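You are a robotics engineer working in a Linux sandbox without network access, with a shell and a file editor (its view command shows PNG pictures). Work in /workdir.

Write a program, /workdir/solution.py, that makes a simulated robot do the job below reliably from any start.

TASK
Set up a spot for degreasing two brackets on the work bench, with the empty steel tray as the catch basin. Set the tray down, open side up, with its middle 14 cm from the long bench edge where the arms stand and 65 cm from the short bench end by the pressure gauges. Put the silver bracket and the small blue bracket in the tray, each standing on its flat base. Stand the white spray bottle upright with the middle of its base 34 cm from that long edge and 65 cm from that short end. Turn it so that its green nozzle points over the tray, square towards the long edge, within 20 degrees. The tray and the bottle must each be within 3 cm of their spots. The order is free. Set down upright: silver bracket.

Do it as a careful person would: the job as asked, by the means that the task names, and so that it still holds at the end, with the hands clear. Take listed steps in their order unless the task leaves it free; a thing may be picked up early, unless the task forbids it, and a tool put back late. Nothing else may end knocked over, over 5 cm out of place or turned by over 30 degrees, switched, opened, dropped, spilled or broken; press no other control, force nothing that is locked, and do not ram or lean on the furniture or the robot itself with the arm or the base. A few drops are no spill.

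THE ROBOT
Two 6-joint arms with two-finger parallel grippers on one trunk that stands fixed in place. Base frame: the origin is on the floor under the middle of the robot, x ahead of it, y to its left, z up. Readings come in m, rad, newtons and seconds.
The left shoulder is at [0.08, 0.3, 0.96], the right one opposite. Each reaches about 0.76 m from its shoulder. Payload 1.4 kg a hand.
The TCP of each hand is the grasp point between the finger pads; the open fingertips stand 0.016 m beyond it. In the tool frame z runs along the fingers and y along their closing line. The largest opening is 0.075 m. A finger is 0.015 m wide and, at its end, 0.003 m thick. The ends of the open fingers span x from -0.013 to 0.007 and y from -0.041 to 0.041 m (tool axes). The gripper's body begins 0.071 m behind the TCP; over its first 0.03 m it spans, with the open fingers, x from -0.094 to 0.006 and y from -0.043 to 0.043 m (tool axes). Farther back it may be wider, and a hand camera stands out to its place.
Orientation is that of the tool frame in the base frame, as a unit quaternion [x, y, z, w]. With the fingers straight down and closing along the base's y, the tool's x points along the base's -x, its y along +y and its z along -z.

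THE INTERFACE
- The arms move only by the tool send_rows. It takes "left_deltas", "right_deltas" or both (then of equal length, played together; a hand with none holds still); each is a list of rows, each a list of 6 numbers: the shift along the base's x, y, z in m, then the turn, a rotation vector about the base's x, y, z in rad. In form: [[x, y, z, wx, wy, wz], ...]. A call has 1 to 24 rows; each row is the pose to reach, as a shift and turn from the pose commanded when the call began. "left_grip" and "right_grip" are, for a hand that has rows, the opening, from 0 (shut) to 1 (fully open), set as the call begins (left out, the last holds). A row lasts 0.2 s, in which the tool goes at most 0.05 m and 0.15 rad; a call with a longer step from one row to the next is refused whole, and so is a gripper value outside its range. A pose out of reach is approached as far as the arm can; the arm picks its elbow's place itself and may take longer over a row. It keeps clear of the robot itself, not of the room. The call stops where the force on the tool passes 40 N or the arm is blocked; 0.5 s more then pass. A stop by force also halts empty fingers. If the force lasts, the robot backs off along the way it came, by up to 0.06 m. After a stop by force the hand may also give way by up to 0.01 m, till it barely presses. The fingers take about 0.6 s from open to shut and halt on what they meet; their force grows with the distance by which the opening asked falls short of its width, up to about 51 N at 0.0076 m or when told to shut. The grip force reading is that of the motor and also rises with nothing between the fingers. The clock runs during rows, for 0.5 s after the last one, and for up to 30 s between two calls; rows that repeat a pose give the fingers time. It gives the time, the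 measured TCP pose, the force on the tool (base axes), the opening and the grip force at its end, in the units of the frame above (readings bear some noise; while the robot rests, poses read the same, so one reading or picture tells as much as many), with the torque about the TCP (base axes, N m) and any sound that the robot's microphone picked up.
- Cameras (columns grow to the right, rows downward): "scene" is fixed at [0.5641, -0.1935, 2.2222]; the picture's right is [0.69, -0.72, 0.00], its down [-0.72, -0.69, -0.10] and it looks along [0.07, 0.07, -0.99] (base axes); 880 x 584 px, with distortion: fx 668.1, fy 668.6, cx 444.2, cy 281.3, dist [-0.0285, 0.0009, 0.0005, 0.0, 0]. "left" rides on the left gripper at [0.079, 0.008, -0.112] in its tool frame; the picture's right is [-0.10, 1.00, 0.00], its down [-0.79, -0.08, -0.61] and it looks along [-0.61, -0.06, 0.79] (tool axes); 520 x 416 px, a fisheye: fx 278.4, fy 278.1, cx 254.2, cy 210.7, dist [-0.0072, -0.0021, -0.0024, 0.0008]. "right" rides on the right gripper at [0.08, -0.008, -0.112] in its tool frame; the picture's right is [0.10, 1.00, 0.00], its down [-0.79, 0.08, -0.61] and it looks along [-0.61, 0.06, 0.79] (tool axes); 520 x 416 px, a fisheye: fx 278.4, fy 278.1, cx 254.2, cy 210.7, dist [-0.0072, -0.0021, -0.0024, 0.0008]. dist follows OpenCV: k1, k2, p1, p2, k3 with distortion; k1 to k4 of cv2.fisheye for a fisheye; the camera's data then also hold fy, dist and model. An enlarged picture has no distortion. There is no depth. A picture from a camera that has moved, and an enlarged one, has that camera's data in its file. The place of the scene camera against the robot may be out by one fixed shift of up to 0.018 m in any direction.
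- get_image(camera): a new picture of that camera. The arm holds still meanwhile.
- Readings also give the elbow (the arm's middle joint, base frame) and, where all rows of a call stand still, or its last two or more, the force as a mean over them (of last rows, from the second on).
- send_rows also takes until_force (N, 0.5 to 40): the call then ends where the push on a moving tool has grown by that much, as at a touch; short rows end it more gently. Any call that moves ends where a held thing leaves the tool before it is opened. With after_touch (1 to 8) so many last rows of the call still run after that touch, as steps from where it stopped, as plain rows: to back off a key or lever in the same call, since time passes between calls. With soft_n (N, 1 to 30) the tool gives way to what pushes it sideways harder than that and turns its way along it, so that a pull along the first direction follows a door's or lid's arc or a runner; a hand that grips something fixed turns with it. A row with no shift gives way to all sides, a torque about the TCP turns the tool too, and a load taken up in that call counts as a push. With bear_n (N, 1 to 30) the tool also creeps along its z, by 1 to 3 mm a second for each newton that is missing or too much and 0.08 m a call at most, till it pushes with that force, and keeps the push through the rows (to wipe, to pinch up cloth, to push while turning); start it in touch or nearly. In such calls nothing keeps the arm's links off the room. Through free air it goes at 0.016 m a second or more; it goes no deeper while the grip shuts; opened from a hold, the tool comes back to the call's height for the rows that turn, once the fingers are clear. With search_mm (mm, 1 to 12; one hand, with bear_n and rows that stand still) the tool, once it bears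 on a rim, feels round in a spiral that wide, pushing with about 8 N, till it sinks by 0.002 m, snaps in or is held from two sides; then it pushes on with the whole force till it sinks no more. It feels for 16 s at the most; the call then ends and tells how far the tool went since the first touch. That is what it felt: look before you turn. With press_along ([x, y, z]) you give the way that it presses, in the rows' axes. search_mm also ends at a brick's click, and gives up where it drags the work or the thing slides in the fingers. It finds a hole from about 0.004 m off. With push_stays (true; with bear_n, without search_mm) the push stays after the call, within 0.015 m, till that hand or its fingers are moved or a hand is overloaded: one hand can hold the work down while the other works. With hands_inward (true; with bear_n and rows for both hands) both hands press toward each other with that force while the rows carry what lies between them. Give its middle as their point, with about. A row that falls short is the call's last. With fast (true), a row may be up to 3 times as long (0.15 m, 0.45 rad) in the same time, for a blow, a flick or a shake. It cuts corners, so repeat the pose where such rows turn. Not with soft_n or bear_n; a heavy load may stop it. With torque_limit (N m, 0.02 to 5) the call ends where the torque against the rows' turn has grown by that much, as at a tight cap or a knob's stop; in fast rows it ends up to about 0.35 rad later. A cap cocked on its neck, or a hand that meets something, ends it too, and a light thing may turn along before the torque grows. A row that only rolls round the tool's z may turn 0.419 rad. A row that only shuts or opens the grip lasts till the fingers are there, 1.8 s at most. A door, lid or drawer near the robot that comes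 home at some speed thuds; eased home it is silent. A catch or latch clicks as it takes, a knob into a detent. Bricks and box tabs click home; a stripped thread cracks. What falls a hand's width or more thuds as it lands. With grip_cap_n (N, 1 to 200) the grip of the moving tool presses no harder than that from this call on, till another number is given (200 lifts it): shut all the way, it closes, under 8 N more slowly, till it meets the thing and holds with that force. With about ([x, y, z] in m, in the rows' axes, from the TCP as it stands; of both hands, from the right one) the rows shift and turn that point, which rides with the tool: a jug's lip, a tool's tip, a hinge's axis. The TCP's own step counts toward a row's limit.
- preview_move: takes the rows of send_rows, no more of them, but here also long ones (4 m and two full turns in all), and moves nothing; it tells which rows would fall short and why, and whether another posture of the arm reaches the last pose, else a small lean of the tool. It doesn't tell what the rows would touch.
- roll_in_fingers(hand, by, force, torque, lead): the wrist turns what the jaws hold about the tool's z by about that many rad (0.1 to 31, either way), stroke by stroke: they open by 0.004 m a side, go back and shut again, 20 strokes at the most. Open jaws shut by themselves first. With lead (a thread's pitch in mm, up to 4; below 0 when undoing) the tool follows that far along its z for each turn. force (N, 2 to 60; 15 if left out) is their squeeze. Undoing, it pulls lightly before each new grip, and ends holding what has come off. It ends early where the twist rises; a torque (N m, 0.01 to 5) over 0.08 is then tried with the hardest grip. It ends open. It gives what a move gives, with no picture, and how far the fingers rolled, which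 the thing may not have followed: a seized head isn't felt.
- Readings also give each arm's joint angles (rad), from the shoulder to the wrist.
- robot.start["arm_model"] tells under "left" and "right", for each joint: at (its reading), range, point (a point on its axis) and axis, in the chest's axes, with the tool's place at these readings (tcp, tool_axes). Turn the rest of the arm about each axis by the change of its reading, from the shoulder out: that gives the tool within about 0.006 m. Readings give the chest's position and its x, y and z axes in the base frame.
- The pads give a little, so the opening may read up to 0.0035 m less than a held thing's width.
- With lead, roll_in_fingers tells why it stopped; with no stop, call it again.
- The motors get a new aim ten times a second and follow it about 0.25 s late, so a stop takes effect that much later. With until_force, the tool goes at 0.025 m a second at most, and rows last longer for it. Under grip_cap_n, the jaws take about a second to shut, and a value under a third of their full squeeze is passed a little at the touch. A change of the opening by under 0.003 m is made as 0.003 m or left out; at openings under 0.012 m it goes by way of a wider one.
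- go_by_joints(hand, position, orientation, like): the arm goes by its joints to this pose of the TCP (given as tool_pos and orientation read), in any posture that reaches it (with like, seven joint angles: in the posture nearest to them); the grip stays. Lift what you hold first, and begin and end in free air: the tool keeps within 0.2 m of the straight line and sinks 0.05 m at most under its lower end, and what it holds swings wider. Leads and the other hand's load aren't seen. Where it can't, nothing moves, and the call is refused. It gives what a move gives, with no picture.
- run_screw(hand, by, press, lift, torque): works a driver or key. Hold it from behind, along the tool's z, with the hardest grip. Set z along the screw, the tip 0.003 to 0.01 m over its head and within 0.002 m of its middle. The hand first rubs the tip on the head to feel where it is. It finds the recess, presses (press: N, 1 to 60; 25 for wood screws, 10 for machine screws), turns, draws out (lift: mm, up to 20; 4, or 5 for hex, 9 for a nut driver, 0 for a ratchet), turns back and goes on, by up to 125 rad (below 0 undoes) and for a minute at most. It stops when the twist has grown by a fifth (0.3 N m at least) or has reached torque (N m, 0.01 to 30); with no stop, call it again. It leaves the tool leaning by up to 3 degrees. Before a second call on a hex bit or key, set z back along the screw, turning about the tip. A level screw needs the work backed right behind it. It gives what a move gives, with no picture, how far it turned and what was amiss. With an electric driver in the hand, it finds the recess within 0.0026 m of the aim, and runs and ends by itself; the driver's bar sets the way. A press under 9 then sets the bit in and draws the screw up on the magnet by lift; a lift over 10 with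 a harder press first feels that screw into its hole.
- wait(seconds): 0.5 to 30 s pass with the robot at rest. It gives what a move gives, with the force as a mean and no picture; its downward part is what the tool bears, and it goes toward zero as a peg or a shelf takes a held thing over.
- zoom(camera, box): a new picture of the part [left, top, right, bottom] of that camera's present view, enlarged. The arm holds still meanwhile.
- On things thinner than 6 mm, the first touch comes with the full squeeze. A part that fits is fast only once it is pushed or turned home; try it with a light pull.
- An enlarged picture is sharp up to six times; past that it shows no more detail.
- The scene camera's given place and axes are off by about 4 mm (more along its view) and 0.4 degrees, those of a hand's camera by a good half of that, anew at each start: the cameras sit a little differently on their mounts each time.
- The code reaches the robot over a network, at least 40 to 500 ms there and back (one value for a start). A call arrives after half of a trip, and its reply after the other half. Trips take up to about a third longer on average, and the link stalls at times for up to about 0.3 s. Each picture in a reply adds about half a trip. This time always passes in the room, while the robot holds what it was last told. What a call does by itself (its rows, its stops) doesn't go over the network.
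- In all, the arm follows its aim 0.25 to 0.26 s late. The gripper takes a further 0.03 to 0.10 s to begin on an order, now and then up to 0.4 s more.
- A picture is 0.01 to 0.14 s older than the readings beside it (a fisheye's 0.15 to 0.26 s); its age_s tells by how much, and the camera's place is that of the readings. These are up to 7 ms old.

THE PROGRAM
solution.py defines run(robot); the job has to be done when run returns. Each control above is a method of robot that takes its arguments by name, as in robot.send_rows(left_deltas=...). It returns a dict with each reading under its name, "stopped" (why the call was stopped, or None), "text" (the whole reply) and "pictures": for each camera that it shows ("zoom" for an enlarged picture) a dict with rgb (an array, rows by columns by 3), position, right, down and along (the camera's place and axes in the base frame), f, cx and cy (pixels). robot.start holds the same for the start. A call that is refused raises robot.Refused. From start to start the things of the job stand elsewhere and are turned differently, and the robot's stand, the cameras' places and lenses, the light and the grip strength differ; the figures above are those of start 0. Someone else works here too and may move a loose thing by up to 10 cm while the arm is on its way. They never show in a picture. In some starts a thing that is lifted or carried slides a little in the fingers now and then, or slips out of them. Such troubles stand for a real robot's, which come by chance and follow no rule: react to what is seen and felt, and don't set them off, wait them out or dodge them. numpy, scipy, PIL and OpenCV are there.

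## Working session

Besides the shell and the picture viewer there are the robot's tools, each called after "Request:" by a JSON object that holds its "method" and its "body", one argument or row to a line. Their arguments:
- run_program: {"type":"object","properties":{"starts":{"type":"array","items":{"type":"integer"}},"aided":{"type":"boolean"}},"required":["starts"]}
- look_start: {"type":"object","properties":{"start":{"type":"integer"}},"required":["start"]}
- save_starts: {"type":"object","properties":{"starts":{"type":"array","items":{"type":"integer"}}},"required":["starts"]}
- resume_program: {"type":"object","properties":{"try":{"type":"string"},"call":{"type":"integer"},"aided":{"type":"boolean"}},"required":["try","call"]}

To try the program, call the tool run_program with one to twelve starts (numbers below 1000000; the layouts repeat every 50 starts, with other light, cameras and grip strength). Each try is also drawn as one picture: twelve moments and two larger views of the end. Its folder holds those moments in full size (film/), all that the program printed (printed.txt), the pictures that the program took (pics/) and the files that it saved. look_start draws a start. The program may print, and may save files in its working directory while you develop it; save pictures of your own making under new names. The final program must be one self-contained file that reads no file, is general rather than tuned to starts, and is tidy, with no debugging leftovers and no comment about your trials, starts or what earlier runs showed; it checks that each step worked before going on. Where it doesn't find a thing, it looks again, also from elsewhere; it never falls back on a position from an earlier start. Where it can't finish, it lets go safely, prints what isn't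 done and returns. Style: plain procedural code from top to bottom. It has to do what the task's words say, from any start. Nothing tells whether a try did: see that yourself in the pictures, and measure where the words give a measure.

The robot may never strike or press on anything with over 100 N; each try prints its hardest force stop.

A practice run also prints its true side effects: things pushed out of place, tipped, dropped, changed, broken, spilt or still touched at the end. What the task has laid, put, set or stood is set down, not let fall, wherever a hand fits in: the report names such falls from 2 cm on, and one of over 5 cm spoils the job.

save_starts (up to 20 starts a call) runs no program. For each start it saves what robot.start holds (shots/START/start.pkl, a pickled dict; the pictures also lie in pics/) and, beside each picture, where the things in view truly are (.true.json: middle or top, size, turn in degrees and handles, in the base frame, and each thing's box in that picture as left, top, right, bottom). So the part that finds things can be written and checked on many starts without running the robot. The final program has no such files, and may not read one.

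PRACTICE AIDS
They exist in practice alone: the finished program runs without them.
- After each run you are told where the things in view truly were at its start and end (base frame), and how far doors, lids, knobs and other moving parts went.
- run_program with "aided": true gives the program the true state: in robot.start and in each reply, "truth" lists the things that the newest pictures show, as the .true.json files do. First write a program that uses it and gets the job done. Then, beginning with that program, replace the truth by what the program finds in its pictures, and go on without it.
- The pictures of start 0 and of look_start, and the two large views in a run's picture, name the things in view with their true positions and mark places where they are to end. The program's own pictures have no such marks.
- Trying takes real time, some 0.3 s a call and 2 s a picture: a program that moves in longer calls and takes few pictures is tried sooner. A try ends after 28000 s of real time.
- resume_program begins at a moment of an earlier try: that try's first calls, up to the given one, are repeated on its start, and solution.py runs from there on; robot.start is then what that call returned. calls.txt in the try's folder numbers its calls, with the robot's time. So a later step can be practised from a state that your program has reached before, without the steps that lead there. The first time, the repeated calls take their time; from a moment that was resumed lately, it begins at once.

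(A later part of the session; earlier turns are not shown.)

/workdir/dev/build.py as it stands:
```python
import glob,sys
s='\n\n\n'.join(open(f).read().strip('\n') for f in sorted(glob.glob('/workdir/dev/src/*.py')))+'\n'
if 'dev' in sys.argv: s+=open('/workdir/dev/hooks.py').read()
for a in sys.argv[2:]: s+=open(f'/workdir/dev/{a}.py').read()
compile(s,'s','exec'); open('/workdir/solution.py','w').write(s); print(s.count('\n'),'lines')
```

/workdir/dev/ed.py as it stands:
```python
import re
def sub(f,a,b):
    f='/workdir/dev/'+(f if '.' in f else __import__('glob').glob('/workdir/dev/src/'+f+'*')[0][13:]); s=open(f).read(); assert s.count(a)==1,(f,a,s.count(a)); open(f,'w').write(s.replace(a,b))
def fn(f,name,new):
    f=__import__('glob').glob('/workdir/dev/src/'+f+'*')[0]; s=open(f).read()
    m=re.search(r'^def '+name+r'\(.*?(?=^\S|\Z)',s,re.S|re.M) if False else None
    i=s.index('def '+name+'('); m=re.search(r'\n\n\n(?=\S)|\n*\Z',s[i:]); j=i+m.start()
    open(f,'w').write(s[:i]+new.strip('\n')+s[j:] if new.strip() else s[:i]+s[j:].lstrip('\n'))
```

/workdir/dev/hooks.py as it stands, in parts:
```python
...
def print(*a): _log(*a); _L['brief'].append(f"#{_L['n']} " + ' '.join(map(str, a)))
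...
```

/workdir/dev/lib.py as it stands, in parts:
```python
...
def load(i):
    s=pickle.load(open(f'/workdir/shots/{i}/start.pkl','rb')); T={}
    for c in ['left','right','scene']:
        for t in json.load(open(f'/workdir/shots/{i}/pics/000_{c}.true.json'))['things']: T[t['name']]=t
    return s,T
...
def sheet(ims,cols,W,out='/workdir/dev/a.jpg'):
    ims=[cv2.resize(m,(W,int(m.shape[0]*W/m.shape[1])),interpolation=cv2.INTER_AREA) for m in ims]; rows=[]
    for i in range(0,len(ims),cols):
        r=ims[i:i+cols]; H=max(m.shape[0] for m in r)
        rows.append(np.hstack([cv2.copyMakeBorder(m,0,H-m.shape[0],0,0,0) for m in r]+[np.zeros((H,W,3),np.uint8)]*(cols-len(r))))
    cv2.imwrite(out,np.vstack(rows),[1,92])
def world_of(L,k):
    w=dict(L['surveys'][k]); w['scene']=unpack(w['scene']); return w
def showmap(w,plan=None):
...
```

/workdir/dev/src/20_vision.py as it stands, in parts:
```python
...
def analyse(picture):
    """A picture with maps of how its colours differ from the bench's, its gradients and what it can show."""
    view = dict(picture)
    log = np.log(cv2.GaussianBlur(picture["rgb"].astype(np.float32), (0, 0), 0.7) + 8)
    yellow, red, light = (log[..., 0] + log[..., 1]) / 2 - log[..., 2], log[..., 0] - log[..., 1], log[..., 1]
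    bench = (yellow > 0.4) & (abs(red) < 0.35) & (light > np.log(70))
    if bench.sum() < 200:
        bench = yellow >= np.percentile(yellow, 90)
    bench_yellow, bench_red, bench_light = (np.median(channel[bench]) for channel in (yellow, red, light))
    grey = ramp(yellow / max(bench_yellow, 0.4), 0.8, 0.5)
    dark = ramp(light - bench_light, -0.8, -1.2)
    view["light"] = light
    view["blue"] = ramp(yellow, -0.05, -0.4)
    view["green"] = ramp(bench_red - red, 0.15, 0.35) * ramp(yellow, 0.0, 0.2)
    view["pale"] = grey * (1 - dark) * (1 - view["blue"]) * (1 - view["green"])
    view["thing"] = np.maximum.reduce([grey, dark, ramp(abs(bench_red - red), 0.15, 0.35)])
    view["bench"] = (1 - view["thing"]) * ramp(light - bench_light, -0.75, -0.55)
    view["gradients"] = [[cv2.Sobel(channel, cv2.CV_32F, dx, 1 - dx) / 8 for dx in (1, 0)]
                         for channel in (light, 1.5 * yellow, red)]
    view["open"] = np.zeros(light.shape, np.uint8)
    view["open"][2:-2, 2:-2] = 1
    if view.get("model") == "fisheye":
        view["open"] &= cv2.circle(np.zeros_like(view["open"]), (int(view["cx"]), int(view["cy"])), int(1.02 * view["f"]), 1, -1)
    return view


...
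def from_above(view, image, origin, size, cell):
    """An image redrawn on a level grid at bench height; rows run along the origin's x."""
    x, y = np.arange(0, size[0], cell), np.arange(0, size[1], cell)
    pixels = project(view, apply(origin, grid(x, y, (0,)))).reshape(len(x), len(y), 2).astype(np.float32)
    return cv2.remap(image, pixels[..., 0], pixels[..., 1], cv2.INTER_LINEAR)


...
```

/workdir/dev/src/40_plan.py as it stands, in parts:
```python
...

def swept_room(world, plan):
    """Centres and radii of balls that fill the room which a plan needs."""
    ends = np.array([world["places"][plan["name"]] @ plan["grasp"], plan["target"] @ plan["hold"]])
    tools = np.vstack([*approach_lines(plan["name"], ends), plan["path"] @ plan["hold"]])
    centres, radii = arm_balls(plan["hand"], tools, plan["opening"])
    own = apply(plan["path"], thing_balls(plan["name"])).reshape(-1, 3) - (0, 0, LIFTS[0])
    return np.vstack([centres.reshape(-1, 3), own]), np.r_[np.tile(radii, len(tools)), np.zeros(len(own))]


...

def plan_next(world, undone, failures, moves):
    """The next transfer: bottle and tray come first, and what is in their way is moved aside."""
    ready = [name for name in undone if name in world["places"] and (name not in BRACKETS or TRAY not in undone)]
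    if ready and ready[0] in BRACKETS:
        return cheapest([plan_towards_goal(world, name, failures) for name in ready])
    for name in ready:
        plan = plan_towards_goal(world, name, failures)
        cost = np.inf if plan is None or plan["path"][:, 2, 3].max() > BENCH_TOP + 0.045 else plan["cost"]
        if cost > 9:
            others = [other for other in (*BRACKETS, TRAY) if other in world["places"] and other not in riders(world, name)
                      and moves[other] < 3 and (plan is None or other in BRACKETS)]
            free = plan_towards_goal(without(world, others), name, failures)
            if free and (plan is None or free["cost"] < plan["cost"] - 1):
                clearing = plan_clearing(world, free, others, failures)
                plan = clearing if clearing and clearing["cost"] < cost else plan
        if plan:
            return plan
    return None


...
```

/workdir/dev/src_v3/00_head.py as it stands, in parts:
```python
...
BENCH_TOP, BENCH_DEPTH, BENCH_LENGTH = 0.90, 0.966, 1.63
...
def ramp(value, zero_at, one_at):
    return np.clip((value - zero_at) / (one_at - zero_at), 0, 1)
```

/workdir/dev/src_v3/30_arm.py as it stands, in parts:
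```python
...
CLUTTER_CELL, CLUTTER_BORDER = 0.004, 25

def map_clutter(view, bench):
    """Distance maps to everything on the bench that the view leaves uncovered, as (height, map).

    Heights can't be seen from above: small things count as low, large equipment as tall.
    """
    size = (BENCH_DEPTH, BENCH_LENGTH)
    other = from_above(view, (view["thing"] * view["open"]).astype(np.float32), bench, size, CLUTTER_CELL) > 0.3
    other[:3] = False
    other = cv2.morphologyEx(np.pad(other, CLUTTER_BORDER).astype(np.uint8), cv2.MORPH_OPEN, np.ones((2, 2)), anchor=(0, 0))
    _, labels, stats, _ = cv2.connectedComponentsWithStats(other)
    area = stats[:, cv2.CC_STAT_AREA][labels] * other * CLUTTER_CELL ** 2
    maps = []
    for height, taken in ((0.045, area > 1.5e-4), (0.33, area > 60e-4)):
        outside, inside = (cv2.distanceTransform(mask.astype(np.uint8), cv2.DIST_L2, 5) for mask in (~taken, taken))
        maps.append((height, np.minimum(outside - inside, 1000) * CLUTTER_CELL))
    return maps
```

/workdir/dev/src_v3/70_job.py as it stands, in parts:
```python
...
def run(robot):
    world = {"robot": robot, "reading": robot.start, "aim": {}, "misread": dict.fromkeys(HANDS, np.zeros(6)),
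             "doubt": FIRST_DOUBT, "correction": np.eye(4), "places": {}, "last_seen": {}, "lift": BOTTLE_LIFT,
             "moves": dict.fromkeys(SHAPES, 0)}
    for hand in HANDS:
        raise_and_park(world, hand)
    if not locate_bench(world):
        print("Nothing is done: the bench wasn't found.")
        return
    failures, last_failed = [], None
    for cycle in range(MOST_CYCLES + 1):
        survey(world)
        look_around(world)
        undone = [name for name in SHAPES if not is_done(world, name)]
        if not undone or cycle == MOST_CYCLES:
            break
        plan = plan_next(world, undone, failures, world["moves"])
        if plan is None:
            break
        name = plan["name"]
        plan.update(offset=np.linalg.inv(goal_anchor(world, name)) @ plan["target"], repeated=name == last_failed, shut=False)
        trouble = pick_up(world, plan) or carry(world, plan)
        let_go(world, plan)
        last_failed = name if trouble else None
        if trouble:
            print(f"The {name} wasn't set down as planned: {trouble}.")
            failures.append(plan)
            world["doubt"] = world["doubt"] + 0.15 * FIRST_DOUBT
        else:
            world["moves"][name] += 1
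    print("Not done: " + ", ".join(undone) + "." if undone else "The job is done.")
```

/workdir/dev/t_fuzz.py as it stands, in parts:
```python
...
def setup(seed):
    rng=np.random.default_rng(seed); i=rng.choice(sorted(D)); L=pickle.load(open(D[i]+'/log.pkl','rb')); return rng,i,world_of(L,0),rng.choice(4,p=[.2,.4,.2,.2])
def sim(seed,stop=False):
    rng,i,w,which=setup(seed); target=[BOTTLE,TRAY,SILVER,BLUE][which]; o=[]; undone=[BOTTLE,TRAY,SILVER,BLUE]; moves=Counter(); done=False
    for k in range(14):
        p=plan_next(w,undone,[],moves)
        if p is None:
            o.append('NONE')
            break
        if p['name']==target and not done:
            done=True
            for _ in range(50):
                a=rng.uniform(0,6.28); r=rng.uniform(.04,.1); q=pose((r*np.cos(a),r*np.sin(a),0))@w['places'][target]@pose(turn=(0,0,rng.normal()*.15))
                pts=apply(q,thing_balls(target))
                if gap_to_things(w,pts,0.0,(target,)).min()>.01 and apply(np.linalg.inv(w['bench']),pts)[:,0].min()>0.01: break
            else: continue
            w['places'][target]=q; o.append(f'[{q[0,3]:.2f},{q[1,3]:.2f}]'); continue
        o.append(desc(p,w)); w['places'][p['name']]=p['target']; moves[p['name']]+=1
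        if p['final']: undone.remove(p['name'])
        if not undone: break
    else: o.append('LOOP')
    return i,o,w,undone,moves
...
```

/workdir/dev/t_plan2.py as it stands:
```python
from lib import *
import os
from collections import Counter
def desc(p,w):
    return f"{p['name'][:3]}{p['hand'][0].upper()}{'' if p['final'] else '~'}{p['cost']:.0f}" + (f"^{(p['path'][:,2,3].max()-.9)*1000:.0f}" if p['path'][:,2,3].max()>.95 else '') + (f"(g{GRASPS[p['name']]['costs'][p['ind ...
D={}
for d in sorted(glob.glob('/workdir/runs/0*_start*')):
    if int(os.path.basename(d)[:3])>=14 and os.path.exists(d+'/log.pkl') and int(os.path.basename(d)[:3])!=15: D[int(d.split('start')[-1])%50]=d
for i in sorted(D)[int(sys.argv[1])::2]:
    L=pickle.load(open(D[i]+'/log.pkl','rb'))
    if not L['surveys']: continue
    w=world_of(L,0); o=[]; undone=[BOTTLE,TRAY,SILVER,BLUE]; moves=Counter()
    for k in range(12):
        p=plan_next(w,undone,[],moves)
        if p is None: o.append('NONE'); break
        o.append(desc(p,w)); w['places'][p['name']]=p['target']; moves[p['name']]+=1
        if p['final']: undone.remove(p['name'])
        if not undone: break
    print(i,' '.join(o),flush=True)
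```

View /workdir/dev/a.jpg

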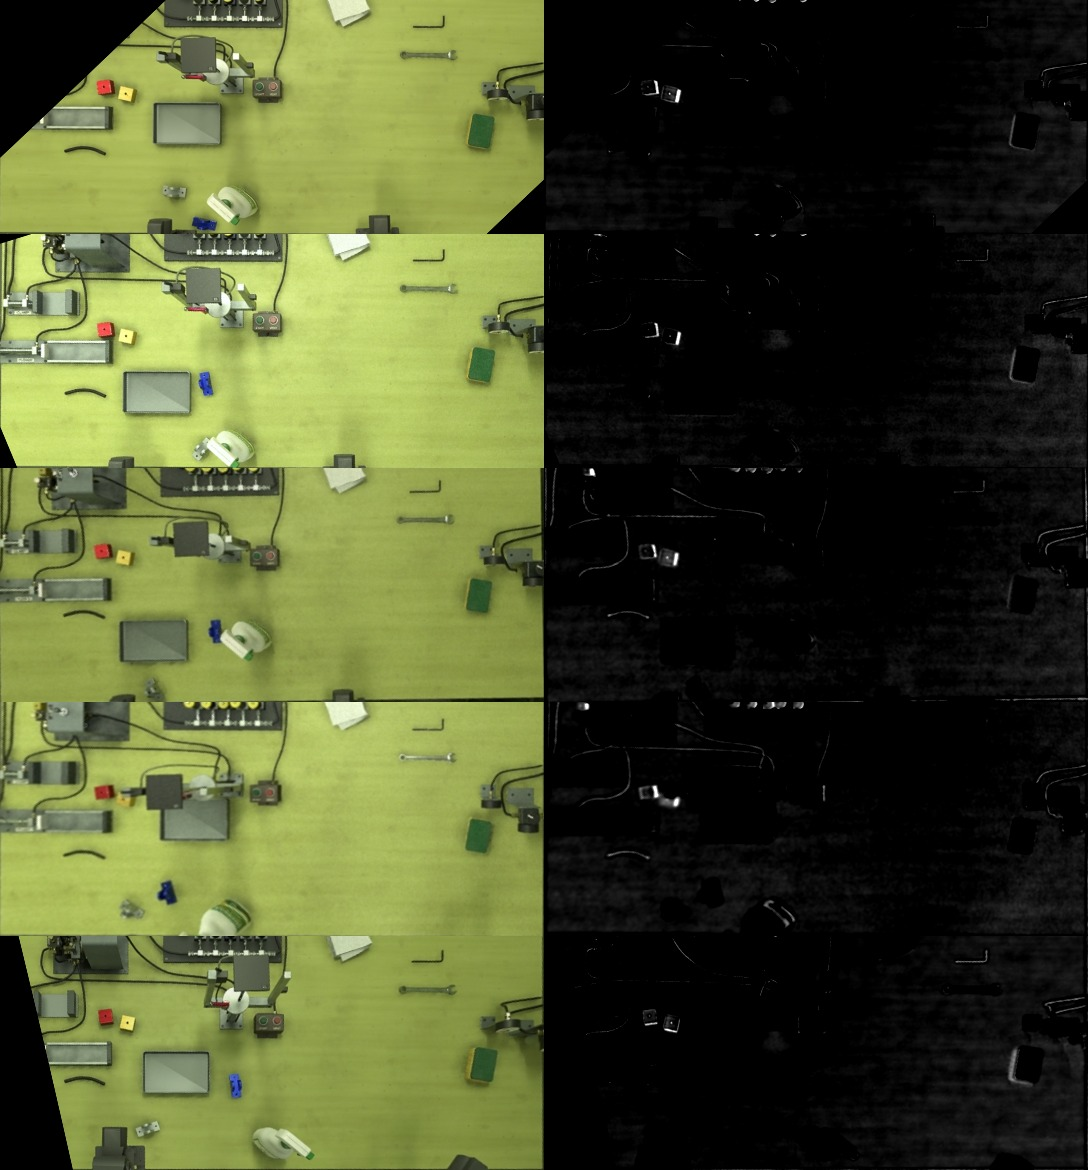

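```bash
cd /workdir/dev; python - <<'E'
from ed import *
sub('20','''    view["bench"] = (1''','''    view["clutter"] = np.maximum(view["thing"], ramp(cv2.blur(red, (3, 3)) - bench_red, 0.055, 0.1))
    view["bench"] = (1''')
sub('30','''(view["thing"] * view["open"])''','''(view["clutter"] * view["open"])''')
E
python - <<'E'
from lib import *
import os
ims=[]; n=0
for d in sorted(glob.glob('/workdir/runs/0*_start*')):
    r=int(os.path.basename(d)[:3])
    if r<16 or not os.path.exists(d+'/log.pkl'): continue
    L=pickle.load(open(d+'/log.pkl','rb')); w=world_of(L,0)
    new=map_clutter(w['scene'],w['bench']); old=map_clutter(dict(w['scene'],clutter=w['scene']['thing']),w['bench'])
    add=(new[0][1]<=0)&(old[0][1]>0.005); near=add[25:25+88].sum(); blk=add[25+88:25+118,25+295:25+320].sum(); tall=((new[1][1]<=0)&(old[1][1]>0.005))[:25+120].sum()
    print(f'{r}.{d.split("start")[-1]}:{near}/{blk}/{tall}',end=' ')
    if near>5 or blk<25 or tall>40:
        w['clutter']=new; im=showmap(w); a=cv2.resize(add.astype(np.uint8),None,fx=3,fy=3,interpolation=0)[:600][::-1,::-1]>0; im[a]=(255,255,0); ims.append(im)
print(len(ims)); sheet(ims[:8],2,700)
E
```

```text
16.11:10/130/3 16.20:74/123/0 16.25:62/117/0 16.30:0/131/0 16.33:0/28/4 16.8:34/124/0 17.12:0/32/154 17.13:0/143/0 17.14:76/111/0 17.15:0/110/359 17.16:0/153/389 17.17:0/130/0 17.18:51/128/0 17.33:0/29/1 18.18:51/127/0 18.19:58/93/6 18.21:0/139/3 18.22:53/121/0 18.23:0/150/0 18.24:37/0/2 18.26:0/26/156 18.3:0/30/0 19.53:48/101/0 19.66:0/25/0 19.71:11/150/12 19.72:15/145/0 19.74:0/124/212 20.53:49/101/0 20.66:0/27/0 20.73:0/29/382 20.74:0/124/212 21.27:55/128/0 21.28:0/139/149 21.29:49/120/0 21.31:0/63/0 21.32:60/122/0 21.34:85/114/0 21.35:0/31/153 21.36:0/140/1 22.37:0/138/3 22.38:0/135/3 22.39:0/43/147 22.61:0/147/5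 22.75:39/130/0 22.80:20/136/0 22.81:31/122/0 22.83:46/136/422 23.77:37/139/0 23.79:0/139/0 23.82:0/59/376 23.85:72/106/0 35
```

View /workdir/dev/a.jpg

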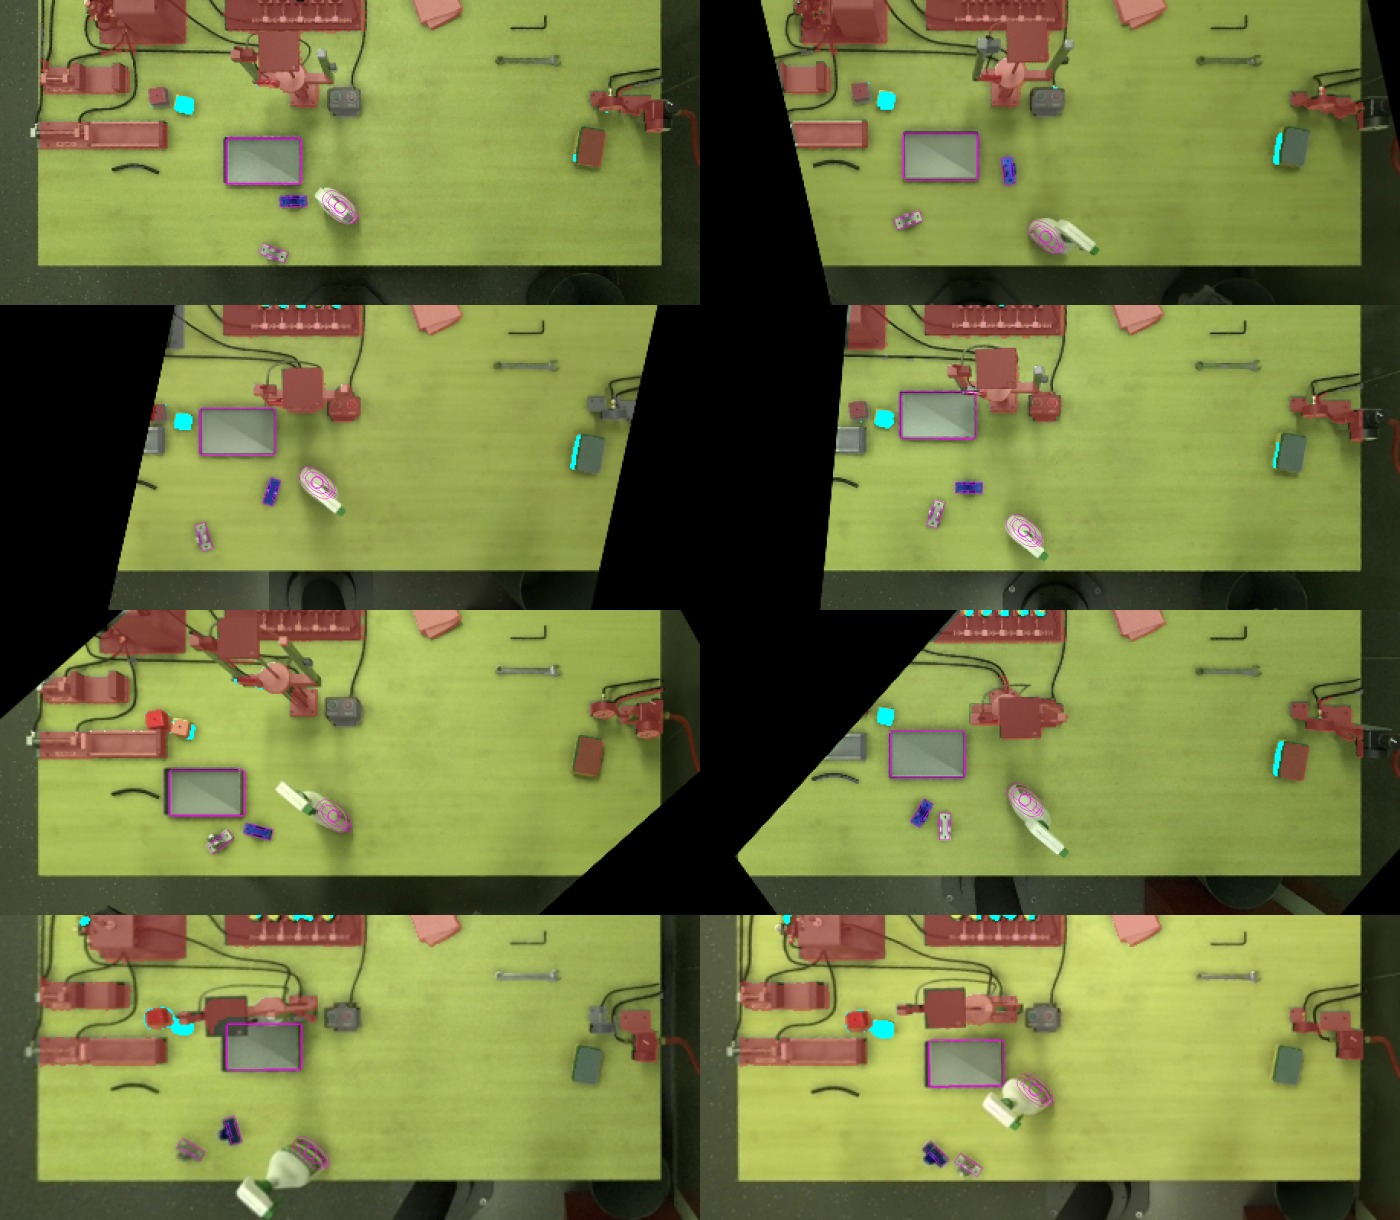

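```bash
cd /workdir/dev; python - <<'E'
from ed import *
fn('30','map_clutter','''
def map_clutter(view, bench):
    """Distance maps to everything on the bench that the view leaves uncovered, as (height, map).

    Heights can't be seen from above: small things count as low, large equipment as tall.
    """
    maps = []
    for height, colour, least_area in ((0.045, "clutter", 1.5e-4), (0.33, "thing", 60e-4)):
        other = from_above(view, (view[colour] * view["open"]).astype(np.float32), bench, (BENCH_DEPTH, BENCH_LENGTH), CLUTTER_CELL) > 0.3
        other[:3] = False
        other = cv2.morphologyEx(np.pad(other, CLUTTER_BORDER).astype(np.uint8), cv2.MORPH_OPEN, np.ones((2, 2)), anchor=(0, 0))
        _, labels, stats, _ = cv2.connectedComponentsWithStats(other)
        taken = stats[:, cv2.CC_STAT_AREA][labels] * other * CLUTTER_CELL ** 2 > least_area
        outside, inside = (cv2.distanceTransform(mask.astype(np.uint8), cv2.DIST_L2, 5) for mask in (~taken, taken))
        maps.append((height, np.minimum(outside - inside, 1000) * CLUTTER_CELL))
    return maps
''')
sub('t_plan2.py',"w=world_of(L,0); o=[]","w=world_of(L,0); w['clutter']=map_clutter(w['scene'],w['bench']); o=[]")
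sub('t_plan2.py',"if int(os.path.basename(d)[:3])>=14","if 23>int(os.path.basename(d)[:3])>=14")
sub('t_fuzz.py',"return rng,i,world_of(L,0),","w=world_of(L,0); w['clutter']=map_clutter(w['scene'],w['bench']); return rng,i,w,")
E
(OMP_NUM_THREADS=1 python t_plan2.py 0 > p1.txt 2>&1 & OMP_NUM_THREADS=1 python t_plan2.py 1 > p2.txt 2>&1; wait); diff <(sort -n q1.txt q2.txt) <(sort -n p1.txt p2.txt) | grep '^[<>]'
```

```text
< 7 sprR2 bluR~13(g4) steL~10 steR2 bluR1 silL~9 silR1
< 8 sprR0 silL~7 bluL~10 steL6 silL1 bluL1
< 9 sprR0 bluR~11(g4) steL9 bluR1 silL~7 silR1
> 7 sprR2 steL~11 steR2 bluR8(g4) silL~9 silR1
> 8 sprR0 bluL~10 steL7 silL1 bluL1
> 9 sprR0 steL10 silL~7 silR1 bluL~6 bluR1
< 14 sprR0 steL~10 steR2 silL~6 silR1 bluL~6 bluR1
> 14 sprR0 steL~11 steR2 silL~6 silR1 bluL~6 bluR1
< 17 sprR2 bluR~15(g6) steL~10 steR2 bluR1 silL~8 silR1
> 17 sprR2 steL~11 steR2 silL~8 silR1 bluL~8 bluR1
< 25 sprR0 bluL~8 steL5 bluL3 silL~6 silR2
> 25 sprR0 bluL~8 steL6 bluL3 silL~6 silR2
< 27 sprR0 steL3 silR2 bluL2
< 28 sprR0 bluR~15(g5) steL~10 steR3 bluR1 silL~6 silR1
> 27 sprR0 silR~6 bluL~7 steL3 silR1 bluL2
> 28 sprR0 silL~12 silR~5 steL~10 steR2 silR1 bluL~6 bluR1
< 30 sprR0 steL4 silR2 bluL2
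> 30 sprR0 steL7 silR2 bluL2
< 33 sprR0 bluR~14(g6) steL~9 steR2 bluR1 silL5
> 33 sprR0 bluL~12 steL~9 steR2 bluR2 silL5
```

```bash
cd /workdir/dev; python - <<'E'
from ed import *
sub('40','''def swept_room(''','''def tolerant(world):
    """The world for a last resort, in which a hand may brush the small things on the bench."""
    (height, distances), tall = world["clutter"]
    return dict(world, clutter=[(height, distances + 0.012), tall])


def swept_room(''')
sub('40','def plan_next(world, undone, failures, moves):','def plan_next(world, undone, failures):')
sub('40','and moves[other] < 3','and world["moves"][other] < 3')
sub('70','''        plan = plan_next(world, undone, failures, world["moves"])
        if plan is None:
            break
''','''        plan = plan_next(world, undone, failures) or plan_next(tolerant(world), undone, failures)
        if plan is None:
            if looked_again:
                break
            looked_again = True
            continue
''')
sub('70','failures, last_failed = [], None','failures, last_failed, looked_again = [], None, False')
sub('70','''        last_failed = name if trouble else None
''','''        last_failed, looked_again = name if trouble else None, False
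''')
for f in ('t_plan2.py','t_fuzz.py'):
    sub(f,"plan_next(w,undone,[],moves)","plan_next(dict(w,moves=moves),undone,[]) or plan_next(tolerant(dict(w,moves=moves)),undone,[])")
E
python build.py dev; tail -42 src/70_job.py
```

```text
1711 lines
    place, fussy = world["places"][name], world["moves"][name] < 4 and len(riders(world, name)) == 1
    if name in BRACKETS:
        return in_tray(world, name) and not is_lying(place) and not (fussy and may_lean(world, name))
    spot = spot_pose(world, name)
    limit = 0.026 if not fussy else 0.024 if name == BOTTLE else 0.016
    return apart(place, spot) < limit and (name == TRAY or abs(wrap(yaw_of(place) - yaw_of(spot))) < np.radians(14))


def run(robot):
    world = {"robot": robot, "reading": robot.start, "aim": {}, "misread": dict.fromkeys(HANDS, np.zeros(6)),
             "doubt": FIRST_DOUBT, "correction": np.eye(4), "places": {}, "last_seen": {}, "lift": BOTTLE_LIFT,
             "moves": dict.fromkeys(SHAPES, 0)}
    for hand in HANDS:
        raise_and_park(world, hand)
    if not locate_bench(world):
        print("Nothing is done: the bench wasn't found.")
        return
    failures, last_failed, looked_again = [], None, False
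    for cycle in range(MOST_CYCLES + 1):
        survey(world)
        look_around(world)
        undone = [name for name in SHAPES if not is_done(world, name)]
        if not undone or cycle == MOST_CYCLES:
            break
        plan = plan_next(world, undone, failures) or plan_next(tolerant(world), undone, failures)
        if plan is None:
            if looked_again:
                break
            looked_again = True
            continue
        name = plan["name"]
        plan.update(offset=np.linalg.inv(goal_anchor(world, name)) @ plan["target"], repeated=name == last_failed, shut=False)
        trouble = pick_up(world, plan) or carry(world, plan)
        let_go(world, plan)
        last_failed, looked_again = name if trouble else None, False
        if trouble:
            print(f"The {name} wasn't set down as planned: {trouble}.")
            failures.append(plan)
            world["doubt"] = world["doubt"] + 0.15 * FIRST_DOUBT
        else:
            world["moves"][name] += 1
    print("Not done: " + ", ".join(undone) + "." if undone else "The job is done.")
```

Request:
{"method": "run_program", "body": {
  "starts": [58,133,78,57,67,59,130,125],
  "aided": true
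}}

```text
start 58: the program ran to its end; ended at 200 s after 122 calls; force stops 0; side effects: none; picture: runs/024_start58/film.png
truly, at the start (base frame, m): steel parts tray middle [0.739, 0.359, 0.911], turned -90.0 degrees; work bench front top [0.46, 0.07, 0.9], turned -90.0 degrees; plain bracket middle [0.481, 0.365, 0.919], turned -18.0 degrees; parts tray top [0.739, 0.359, 0.903], turned -90.0 degrees; small blue bracket middle [0.55, 0.278, 0.919], turned -91.0 degrees; spray bottle middle [0.435, 0.131, 1.035], turned 50.0 degrees; work bench top [0.85, -0.28, 0.9], turned -90.0 degrees; spray bottle trigger middle [0.412, 0.103, 1.125], turned to -0.0 degrees (shut 0.0, open 20.0); sponge middle [0.64, -0.55, 0.916]; hose offcut middle [0.561, 0.63, 0.905], turned -90.0 degrees
truly, at the end (base frame, m): steel parts tray middle [0.802, 0.335, 0.911], turned -89.0 degrees; work bench front top [0.46, 0.07, 0.9], turned -90.0 degrees; plain bracket middle [0.481, 0.365, 0.919], turned -18.0 degrees; parts tray top [0.802, 0.335, 0.903], turned -89.0 degrees; small blue bracket middle [0.388, 0.204, 0.919], turned -59.0 degrees; spray bottle middle [0.668, -0.099, 1.035], turned 2.0 degrees; work bench top [0.85, -0.28, 0.9], turned -90.0 degrees; hose offcut middle [0.561, 0.63, 0.905], turned -90.0 degrees
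truly, parts that move: spray bottle trigger turns from 0 (shut) to 20 (open) degrees: -0 at the start, -0 to -0 on the way, -0 at the end; air vent button slides from 0 (shut) to 3 (open) mm: -0 at the start, -0 to -0 on the way, -0 at the end; air start button slides from 0 (shut) to 3 (open) mm: -0 at the start, -0 to -0 on the way, -0 at the end; lift platen slides from 0 (shut) to 100 (open) mm: 100 at the start, 100 to 100 on the way, 100 at the end
#8 spot [1. 6.] | #8 spray  r FIN c0 p100 h0 | #42 blue b l rel c9 p35 h16 | #80 steel  l FIN c7 p54 h16 | #85 The steel tray wasn't set down as planned: the hand camera doesn't show it where it was. | #99 LOOKOUT left | #104 PLAN none ['steel tray', 'silver bracket', 'blue bracket'] | #104 PLAN none ['steel tray', 'silver bracket', 'blue bracket'] | #117 LOOKOUT left | #122 PLAN none ['steel tray', 'silver bracket', 'blue bracket'] | #122 PLAN none ['steel tray', 'silver bracket', 'blue bracket'] | #122 Not done: steel tray, silver bracket, blue bracket. | #122 FAIL T547 B1 2deg [False, False]

start 133: the program ran to its end; ended at 346 s after 244 calls; force stops 0; side effects: none; picture: runs/024_start133/film.png
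truly, at the start (base frame, m): steel parts tray middle [0.639, 0.274, 0.911], turned -90.0 degrees; work bench front top [0.51, -0.08, 0.9], turned -90.0 degrees; plain bracket middle [0.425, 0.266, 0.919], turned 154.0 degrees; parts tray top [0.639, 0.274, 0.903], turned -90.0 degrees; small blue bracket middle [0.592, 0.058, 0.919], turned -67.0 degrees; spray bottle middle [0.494, -0.002, 1.035], turned 50.0 degrees; work bench top [0.9, -0.43, 0.9], turned -90.0 degrees; hose offcut middle [0.627, 0.48, 0.905], turned -90.0 degrees; spray bottle trigger middle [0.471, -0.03, 1.125], turned to -0.0 degrees (shut 0.0, open 20.0)
truly, at the end (base frame, m): steel parts tray middle [0.526, -0.247, 0.911], turned -90.0 degrees; work bench front top [0.51, -0.08, 0.9], turned -90.0 degrees; plain bracket middle [0.528, -0.206, 0.923], turned 134.0 degrees; parts tray top [0.526, -0.247, 0.903], turned -90.0 degrees; small blue bracket middle [0.522, -0.297, 0.923], turned 179.0 degrees; spray bottle middle [0.717, -0.248, 1.035], turned 2.0 degrees; work bench top [0.9, -0.43, 0.9], turned -90.0 degrees; hose offcut middle [0.627, 0.48, 0.905], turned -90.0 degrees
truly, parts that move: spray bottle trigger turns from 0 (shut) to 20 (open) degrees: -0 at the start, -0 to -0 on the way, -0 at the end; air vent button slides from 0 (shut) to 3 (open) mm: -0 at the start, -0 to -0 on the way, -0 at the end; air start button slides from 0 (shut) to 3 (open) mm: -0 at the start, -0 to -0 on the way, -0 at the end; lift platen slides from 0 (shut) to 100 (open) mm: 100 at the start, 100 to 100 on the way, 100 at the end; pusher slides from 0 (shut) to 112 (open) mm: 0 at the start, 0 to 0 on the way, 0 at the end
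#9 spot [2. 3.] | #9 spray  r FIN c0 p100 h0 | #42 blue b l rel c12 p45 h16 | #85 steel  l rel c10 p44 h16 | #117 steel  r FIN c2 p44 h16 | #154 blue b r FIN c2 p24 h42 | #198 silver l FIN c6 p57 h42 | #244 The job is done. | #244 OK T7 B2 2deg

start 78: the program ran to its end; ended at 389 s after 294 calls; force stops 0; side effects: none; picture: runs/024_start78/film.png
truly, at the start (base frame, m): steel parts tray middle [0.643, 0.259, 0.911], turned -90.0 degrees; work bench front top [0.51, -0.08, 0.9], turned -90.0 degrees; plain bracket middle [0.536, 0.209, 0.919], turned -61.0 degrees; parts tray top [0.643, 0.259, 0.903], turned -90.0 degrees; small blue bracket middle [0.62, 0.126, 0.919], turned 4.0 degrees; spray bottle middle [0.528, -0.022, 1.035], turned 50.0 degrees; work bench top [0.9, -0.43, 0.9], turned -90.0 degrees; hose offcut middle [0.594, 0.48, 0.905], turned -90.0 degrees
truly, at the end (base frame, m): steel parts tray middle [0.519, -0.241, 0.911], turned -90.0 degrees; work bench front top [0.51, -0.08, 0.9], turned -90.0 degrees; plain bracket middle [0.518, -0.286, 0.923], turned -1.0 degrees; parts tray top [0.519, -0.241, 0.903], turned -90.0 degrees; small blue bracket middle [0.52, -0.187, 0.923], turned -29.0 degrees; spray bottle middle [0.716, -0.239, 1.035], turned 1.0 degrees; work bench top [0.9, -0.43, 0.9], turned -90.0 degrees; hose offcut middle [0.594, 0.48, 0.905], turned -90.0 degrees
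truly, parts that move: spray bottle trigger turns from 0 (shut) to 20 (open) degrees: -0 at the start, -0 to -0 on the way, -0 at the end; air vent button slides from 0 (shut) to 3 (open) mm: -0 at the start, -0 to -0 on the way, -0 at the end; air start button slides from 0 (shut) to 3 (open) mm: -0 at the start, -0 to -0 on the way, -0 at the end; lift platen slides from 0 (shut) to 100 (open) mm: 100 at the start, 100 to 100 on the way, 100 at the end; pusher slides from 0 (shut) to 112 (open) mm: 0 at the start, 0 to 0 on the way, 0 at the end; clamp jaw slides from 0 (shut) to 58 (open) mm: 0 at the start, 0 to 0 on the way, 0 at the end; lift lever turns from -25 (shut) to 25 (open) degrees: 25 at the start, 25 to 25 on the way, 25 at the end; lift speed knob turns from 0 (shut) to 180 (open) degrees: 90 at the start, 90 to 90 on the way, 90 at the end
#8 spot [0. 9.] | #8 spray  r FIN c0 p100 h0 | #40 silver l rel c12 p35 h16 | #81 silver r rel c5 p24 h16 | #124 steel  l rel c10 p44 h16 | #161 steel  r FIN c2 p24 h16 | #193 silver r FIN c1 p24 h42 | #243 blue b l FIN c8 p52 h42 | #294 The job is done. | #294 OK T9 B11 1deg

start 57: the program ran to its end; ended at 328 s after 266 calls; force stops 0; side effects: none; picture: runs/024_start57/film.png
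truly, at the start (base frame, m): steel parts tray middle [0.674, 0.198, 0.911], turned -90.0 degrees; work bench front top [0.61, -0.18, 0.9], turned -90.0 degrees; plain bracket middle [0.51, 0.239, 0.919], turned 88.0 degrees; parts tray top [0.674, 0.198, 0.903], turned -90.0 degrees; small blue bracket middle [0.546, 0.053, 0.919], turned -58.0 degrees; spray bottle middle [0.58, -0.143, 1.035], turned 50.0 degrees; work bench top [1.0, -0.53, 0.9], turned -90.0 degrees; spray bottle trigger middle [0.557, -0.171, 1.125], turned to -0.0 degrees (shut 0.0, open 20.0); hose offcut middle [0.723, 0.38, 0.905], turned -90.0 degrees
truly, at the end (base frame, m): steel parts tray middle [0.622, -0.338, 0.911], turned -90.0 degrees; work bench front top [0.61, -0.18, 0.9], turned -90.0 degrees; plain bracket middle [0.625, -0.292, 0.923], turned 180.0 degrees; parts tray top [0.622, -0.338, 0.903], turned -90.0 degrees; small blue bracket middle [0.625, -0.383, 0.923], turned -32.0 degrees; spray bottle middle [0.816, -0.336, 1.035], turned 1.0 degrees; work bench top [1.0, -0.53, 0.9], turned -90.0 degrees
truly, parts that move: spray bottle trigger turns from 0 (shut) to 20 (open) degrees: -0 at the start, -0 to -0 on the way, -0 at the end; air vent button slides from 0 (shut) to 3 (open) mm: -0 at the start, -0 to -0 on the way, -0 at the end; air start button slides from 0 (shut) to 3 (open) mm: -0 at the start, -0 to -0 on the way, -0 at the end; lift platen slides from 0 (shut) to 100 (open) mm: 100 at the start, 100 to 100 on the way, 100 at the end; pusher slides from 0 (shut) to 112 (open) mm: 0 at the start, 0 to 0 on the way, 0 at the end; clamp jaw slides from 0 (shut) to 58 (open) mm: 0 at the start, 0 to 0 on the way, 0 at the end
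#8 spot [-4.  8.] | #8 spray  r FIN c3 p100 h0 | #40 steel  l rel c11 p50 h42 | #74 steel  r FIN c2 p35 h16 | #106 blue b l rel c6 p45 h16 | #142 blue b r FIN c1 p45 h42 | #181 silver l rel c9 p45 h16 | #225 silver r FIN c1 p45 h42 | #266 The job is done. | #266 OK T12 B14 1deg

start 67: the program ran to its end; ended at 402 s after 269 calls; force stops 0; side effects: none; picture: runs/024_start67/film.png
truly, at the start (base frame, m): steel parts tray middle [0.705, 0.284, 0.911], turned -90.0 degrees; work bench front top [0.61, -0.08, 0.9], turned -90.0 degrees; plain bracket middle [0.499, 0.329, 0.919], turned -68.0 degrees; parts tray top [0.705, 0.284, 0.903], turned -90.0 degrees; small blue bracket middle [0.587, 0.135, 0.919], turned -82.0 degrees; spray bottle middle [0.63, -0.035, 1.035], turned 50.0 degrees; work bench top [1.0, -0.43, 0.9], turned -90.0 degrees; hose offcut middle [0.736, 0.48, 0.905], turned -90.0 degrees
truly, at the end (base frame, m): steel parts tray middle [0.62, -0.244, 0.911], turned -90.0 degrees; work bench front top [0.61, -0.08, 0.9], turned -90.0 degrees; plain bracket middle [0.623, -0.287, 0.923], turned -30.0 degrees; parts tray top [0.62, -0.244, 0.903], turned -90.0 degrees; small blue bracket middle [0.62, -0.198, 0.923], turned 1.0 degrees; spray bottle middle [0.815, -0.236, 1.035], turned 1.0 degrees; work bench top [1.0, -0.43, 0.9], turned -90.0 degrees
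truly, parts that move: air vent button slides from 0 (shut) to 3 (open) mm: -0 at the start, -0 to -0 on the way, -0 at the end; air start button slides from 0 (shut) to 3 (open) mm: -0 at the start, -0 to -0 on the way, -0 at the end; lift platen slides from 0 (shut) to 100 (open) mm: 100 at the start, 100 to 100 on the way, 100 at the end; spray bottle trigger turns from 0 (shut) to 20 (open) degrees: -0 at the start, -0 to -0 on the way, -0 at the end; pusher slides from 0 (shut) to 112 (open) mm: 0 at the start, 0 to 0 on the way, 0 at the end
#8 spot [-1.  7.] | #8 spray  r FIN c1 p106 h0 | #41 steel  l rel c12 p50 h42 | #77 steel  r FIN c2 p35 h16 | #109 silver l rel c7 p45 h16 | #152 silver r FIN c1 p45 h42 | #190 blue b l rel c8 p45 h16 | #230 blue b r FIN c2 p45 h42 | #269 The job is done. | #269 OK T6 B14 1deg

start 59: the program ran to its end; ended at 331 s after 259 calls; force stops 0; side effects: none; picture: runs/024_start59/film.png
truly, at the start (base frame, m): steel parts tray middle [0.678, 0.291, 0.911], turned -90.0 degrees; work bench front top [0.51, -0.08, 0.9], turned -90.0 degrees; plain bracket middle [0.492, 0.262, 0.919], turned -108.0 degrees; parts tray top [0.678, 0.291, 0.903], turned -90.0 degrees; small blue bracket middle [0.586, 0.109, 0.919], turned -178.0 degrees; spray bottle middle [0.473, -0.049, 1.035], turned 50.0 degrees; work bench top [0.9, -0.43, 0.9], turned -90.0 degrees; hose offcut middle [0.644, 0.48, 0.905], turned -90.0 degrees
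truly, at the end (base frame, m): steel parts tray middle [0.519, -0.247, 0.911], turned -89.0 degrees; work bench front top [0.51, -0.08, 0.9], turned -90.0 degrees; plain bracket middle [0.517, -0.201, 0.923], turned 180.0 degrees; parts tray top [0.519, -0.247, 0.903], turned -89.0 degrees; small blue bracket middle [0.516, -0.292, 0.923], turned 180.0 degrees; spray bottle middle [0.716, -0.247, 1.035], turned 1.0 degrees; work bench top [0.9, -0.43, 0.9], turned -90.0 degrees; hose offcut middle [0.644, 0.48, 0.905], turned -90.0 degrees
truly, parts that move: spray bottle trigger turns from 0 (shut) to 20 (open) degrees: -0 at the start, -0 to -0 on the way, -0 at the end; air vent button slides from 0 (shut) to 3 (open) mm: -0 at the start, -0 to -0 on the way, -0 at the end; air start button slides from 0 (shut) to 3 (open) mm: -0 at the start, -0 to -0 on the way, -0 at the end; lift platen slides from 0 (shut) to 100 (open) mm: 100 at the start, 100 to 100 on the way, 100 at the end; pusher slides from 0 (shut) to 112 (open) mm: 0 at the start, 0 to 0 on the way, 0 at the end; line gauge needle turns from 0 (shut) to 270 (open) degrees: -0 at the start, -0 to -0 on the way, -0 at the end; clamp jaw slides from 0 (shut) to 58 (open) mm: 0 at the start, 0 to 0 on the way, 0 at the end; lift lever turns from -25 (shut) to 25 (open) degrees: 25 at the start, 25 to 25 on the way, 25 at the end
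#13 LOOKOUT right | #20 spot [0. 3.] | #20 spray  r FIN c0 p100 h0 | #52 silver l rel c12 p35 h16 | #96 blue b r rel c11 p52 h42 | #146 steel  l FIN c6 p54 h42 | #188 silver r FIN c1 p24 h42 | #223 blue b r FIN c1 p24 h42 | #259 The job is done. | #259 OK T3 B3 1deg

start 130: the program ran to its end; ended at 210 s after 166 calls; force stops 0; side effects: none; picture: runs/024_start130/film.png
truly, at the start (base frame, m): steel parts tray middle [0.727, 0.259, 0.911], turned -90.0 degrees; work bench front top [0.46, -0.03, 0.9], turned -90.0 degrees; plain bracket middle [0.371, 0.141, 0.919], turned 67.0 degrees; parts tray top [0.727, 0.259, 0.903], turned -90.0 degrees; small blue bracket middle [0.438, 0.13, 0.919], turned -65.0 degrees; spray bottle middle [0.546, 0.072, 1.035], turned 50.0 degrees; work bench top [0.85, -0.38, 0.9], turned -90.0 degrees; spray bottle trigger middle [0.523, 0.044, 1.125], turned to -0.0 degrees (shut 0.0, open 20.0); hose offcut middle [0.559, 0.53, 0.905], turned -90.0 degrees
truly, at the end (base frame, m): steel parts tray middle [0.47, -0.198, 0.911], turned -90.0 degrees; work bench front top [0.46, -0.03, 0.9], turned -90.0 degrees; plain bracket middle [0.472, -0.243, 0.923], turned 1.0 degrees; parts tray top [0.47, -0.198, 0.903], turned -90.0 degrees; small blue bracket middle [0.47, -0.156, 0.923], turned -31.0 degrees; spray bottle middle [0.672, -0.201, 1.035], turned 1.0 degrees; work bench top [0.85, -0.38, 0.9], turned -90.0 degrees; hose offcut middle [0.559, 0.53, 0.905], turned -90.0 degrees; spray bottle trigger middle [0.635, -0.202, 1.125], turned to -0.0 degrees (shut 0.0, open 20.0)
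truly, parts that move: spray bottle trigger turns from 0 (shut) to 20 (open) degrees: -0 at the start, -0 to -0 on the way, -0 at the end; air vent button slides from 0 (shut) to 3 (open) mm: -0 at the start, -0 to -0 on the way, -0 at the end; air start button slides from 0 (shut) to 3 (open) mm: -0 at the start, -0 to -0 on the way, -0 at the end; lift platen slides from 0 (shut) to 100 (open) mm: 100 at the start, 100 to 100 on the way, 100 at the end; pusher slides from 0 (shut) to 112 (open) mm: 0 at the start, 0 to 0 on the way, 0 at the end; clamp jaw slides from 0 (shut) to 58 (open) mm: 0 at the start, 0 to 0 on the way, 0 at the end; lift lever turns from -25 (shut) to 25 (open) degrees: 25 at the start, 25 to 25 on the way, 25 at the end
#8 spot [2. 6.] | #8 spray  r FIN c0 p100 h0 | #43 steel  l FIN c7 p50 h42 | #80 silver r FIN c2 p35 h42 | #125 blue b l FIN c2 p45 h42 | #166 The job is done. | #166 OK T2 B5 1deg

start 125: the program ran to its end; ended at 394 s after 268 calls; force stops 0; side effects: none; picture: runs/024_start125/film.png
truly, at the start (base frame, m): steel parts tray middle [0.697, 0.257, 0.911], turned -90.0 degrees; work bench front top [0.46, -0.03, 0.9], turned -90.0 degrees; plain bracket middle [0.421, 0.346, 0.919], turned 17.0 degrees; parts tray top [0.697, 0.257, 0.903], turned -90.0 degrees; small blue bracket middle [0.539, 0.168, 0.919], turned -18.0 degrees; spray bottle middle [0.56, 0.046, 1.035], turned 50.0 degrees; work bench top [0.85, -0.38, 0.9], turned -90.0 degrees; hose offcut middle [0.556, 0.53, 0.905], turned -90.0 degrees; spray bottle trigger middle [0.537, 0.018, 1.125], turned to -0.0 degrees (shut 0.0, open 20.0); spacer block middle [0.726, 0.4, 0.912], turned -102.0 degrees
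truly, at the end (base frame, m): steel parts tray middle [0.471, -0.199, 0.911], turned -90.0 degrees; work bench front top [0.46, -0.03, 0.9], turned -90.0 degrees; plain bracket middle [0.472, -0.158, 0.923], turned -31.0 degrees; parts tray top [0.471, -0.199, 0.903], turned -90.0 degrees; small blue bracket middle [0.468, -0.247, 0.923], turned -1.0 degrees; spray bottle middle [0.668, -0.191, 1.035], turned 1.0 degrees; work bench top [0.85, -0.38, 0.9], turned -90.0 degrees; hose offcut middle [0.556, 0.53, 0.905], turned -90.0 degrees; spray bottle trigger middle [0.631, -0.192, 1.125], turned to -0.0 degrees (shut 0.0, open 20.0)
truly, parts that move: spray bottle trigger turns from 0 (shut) to 20 (open) degrees: -0 at the start, -0 to -0 on the way, -0 at the end; air vent button slides from 0 (shut) to 3 (open) mm: -0 at the start, -0 to -0 on the way, -0 at the end; air start button slides from 0 (shut) to 3 (open) mm: -0 at the start, -0 to -0 on the way, -0 at the end; lift platen slides from 0 (shut) to 100 (open) mm: 100 at the start, 100 to 100 on the way, 100 at the end; pusher slides from 0 (shut) to 112 (open) mm: 0 at the start, 0 to 0 on the way, 0 at the end; clamp jaw slides from 0 (shut) to 58 (open) mm: 0 at the start, 0 to 0 on the way, 0 at the end; lift lever turns from -25 (shut) to 25 (open) degrees: 25 at the start, 25 to 25 on the way, 25 at the end
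#8 spot [2. 8.] | #8 spray  r FIN c0 p100 h0 | #40 blue b l rel c8 p24 h16 | #46 The blue bracket wasn't set down as planned: the hand camera doesn't show it where it was. | #51 blue b l rel c9 p35 h16 | #87 steel  l FIN c4 p44 h16 | #94 The steel tray wasn't set down as planned: the hand camera doesn't show it where it was. | #100 steel  l FIN c2 p44 h16 | #138 silver l FIN c3 p45 h42 | #186 blue b l rel c6 p35 h16 | #230 blue b r FIN c6 p24 h56 | #268 The job is done. | #268 OK T1 B9 1deg
```

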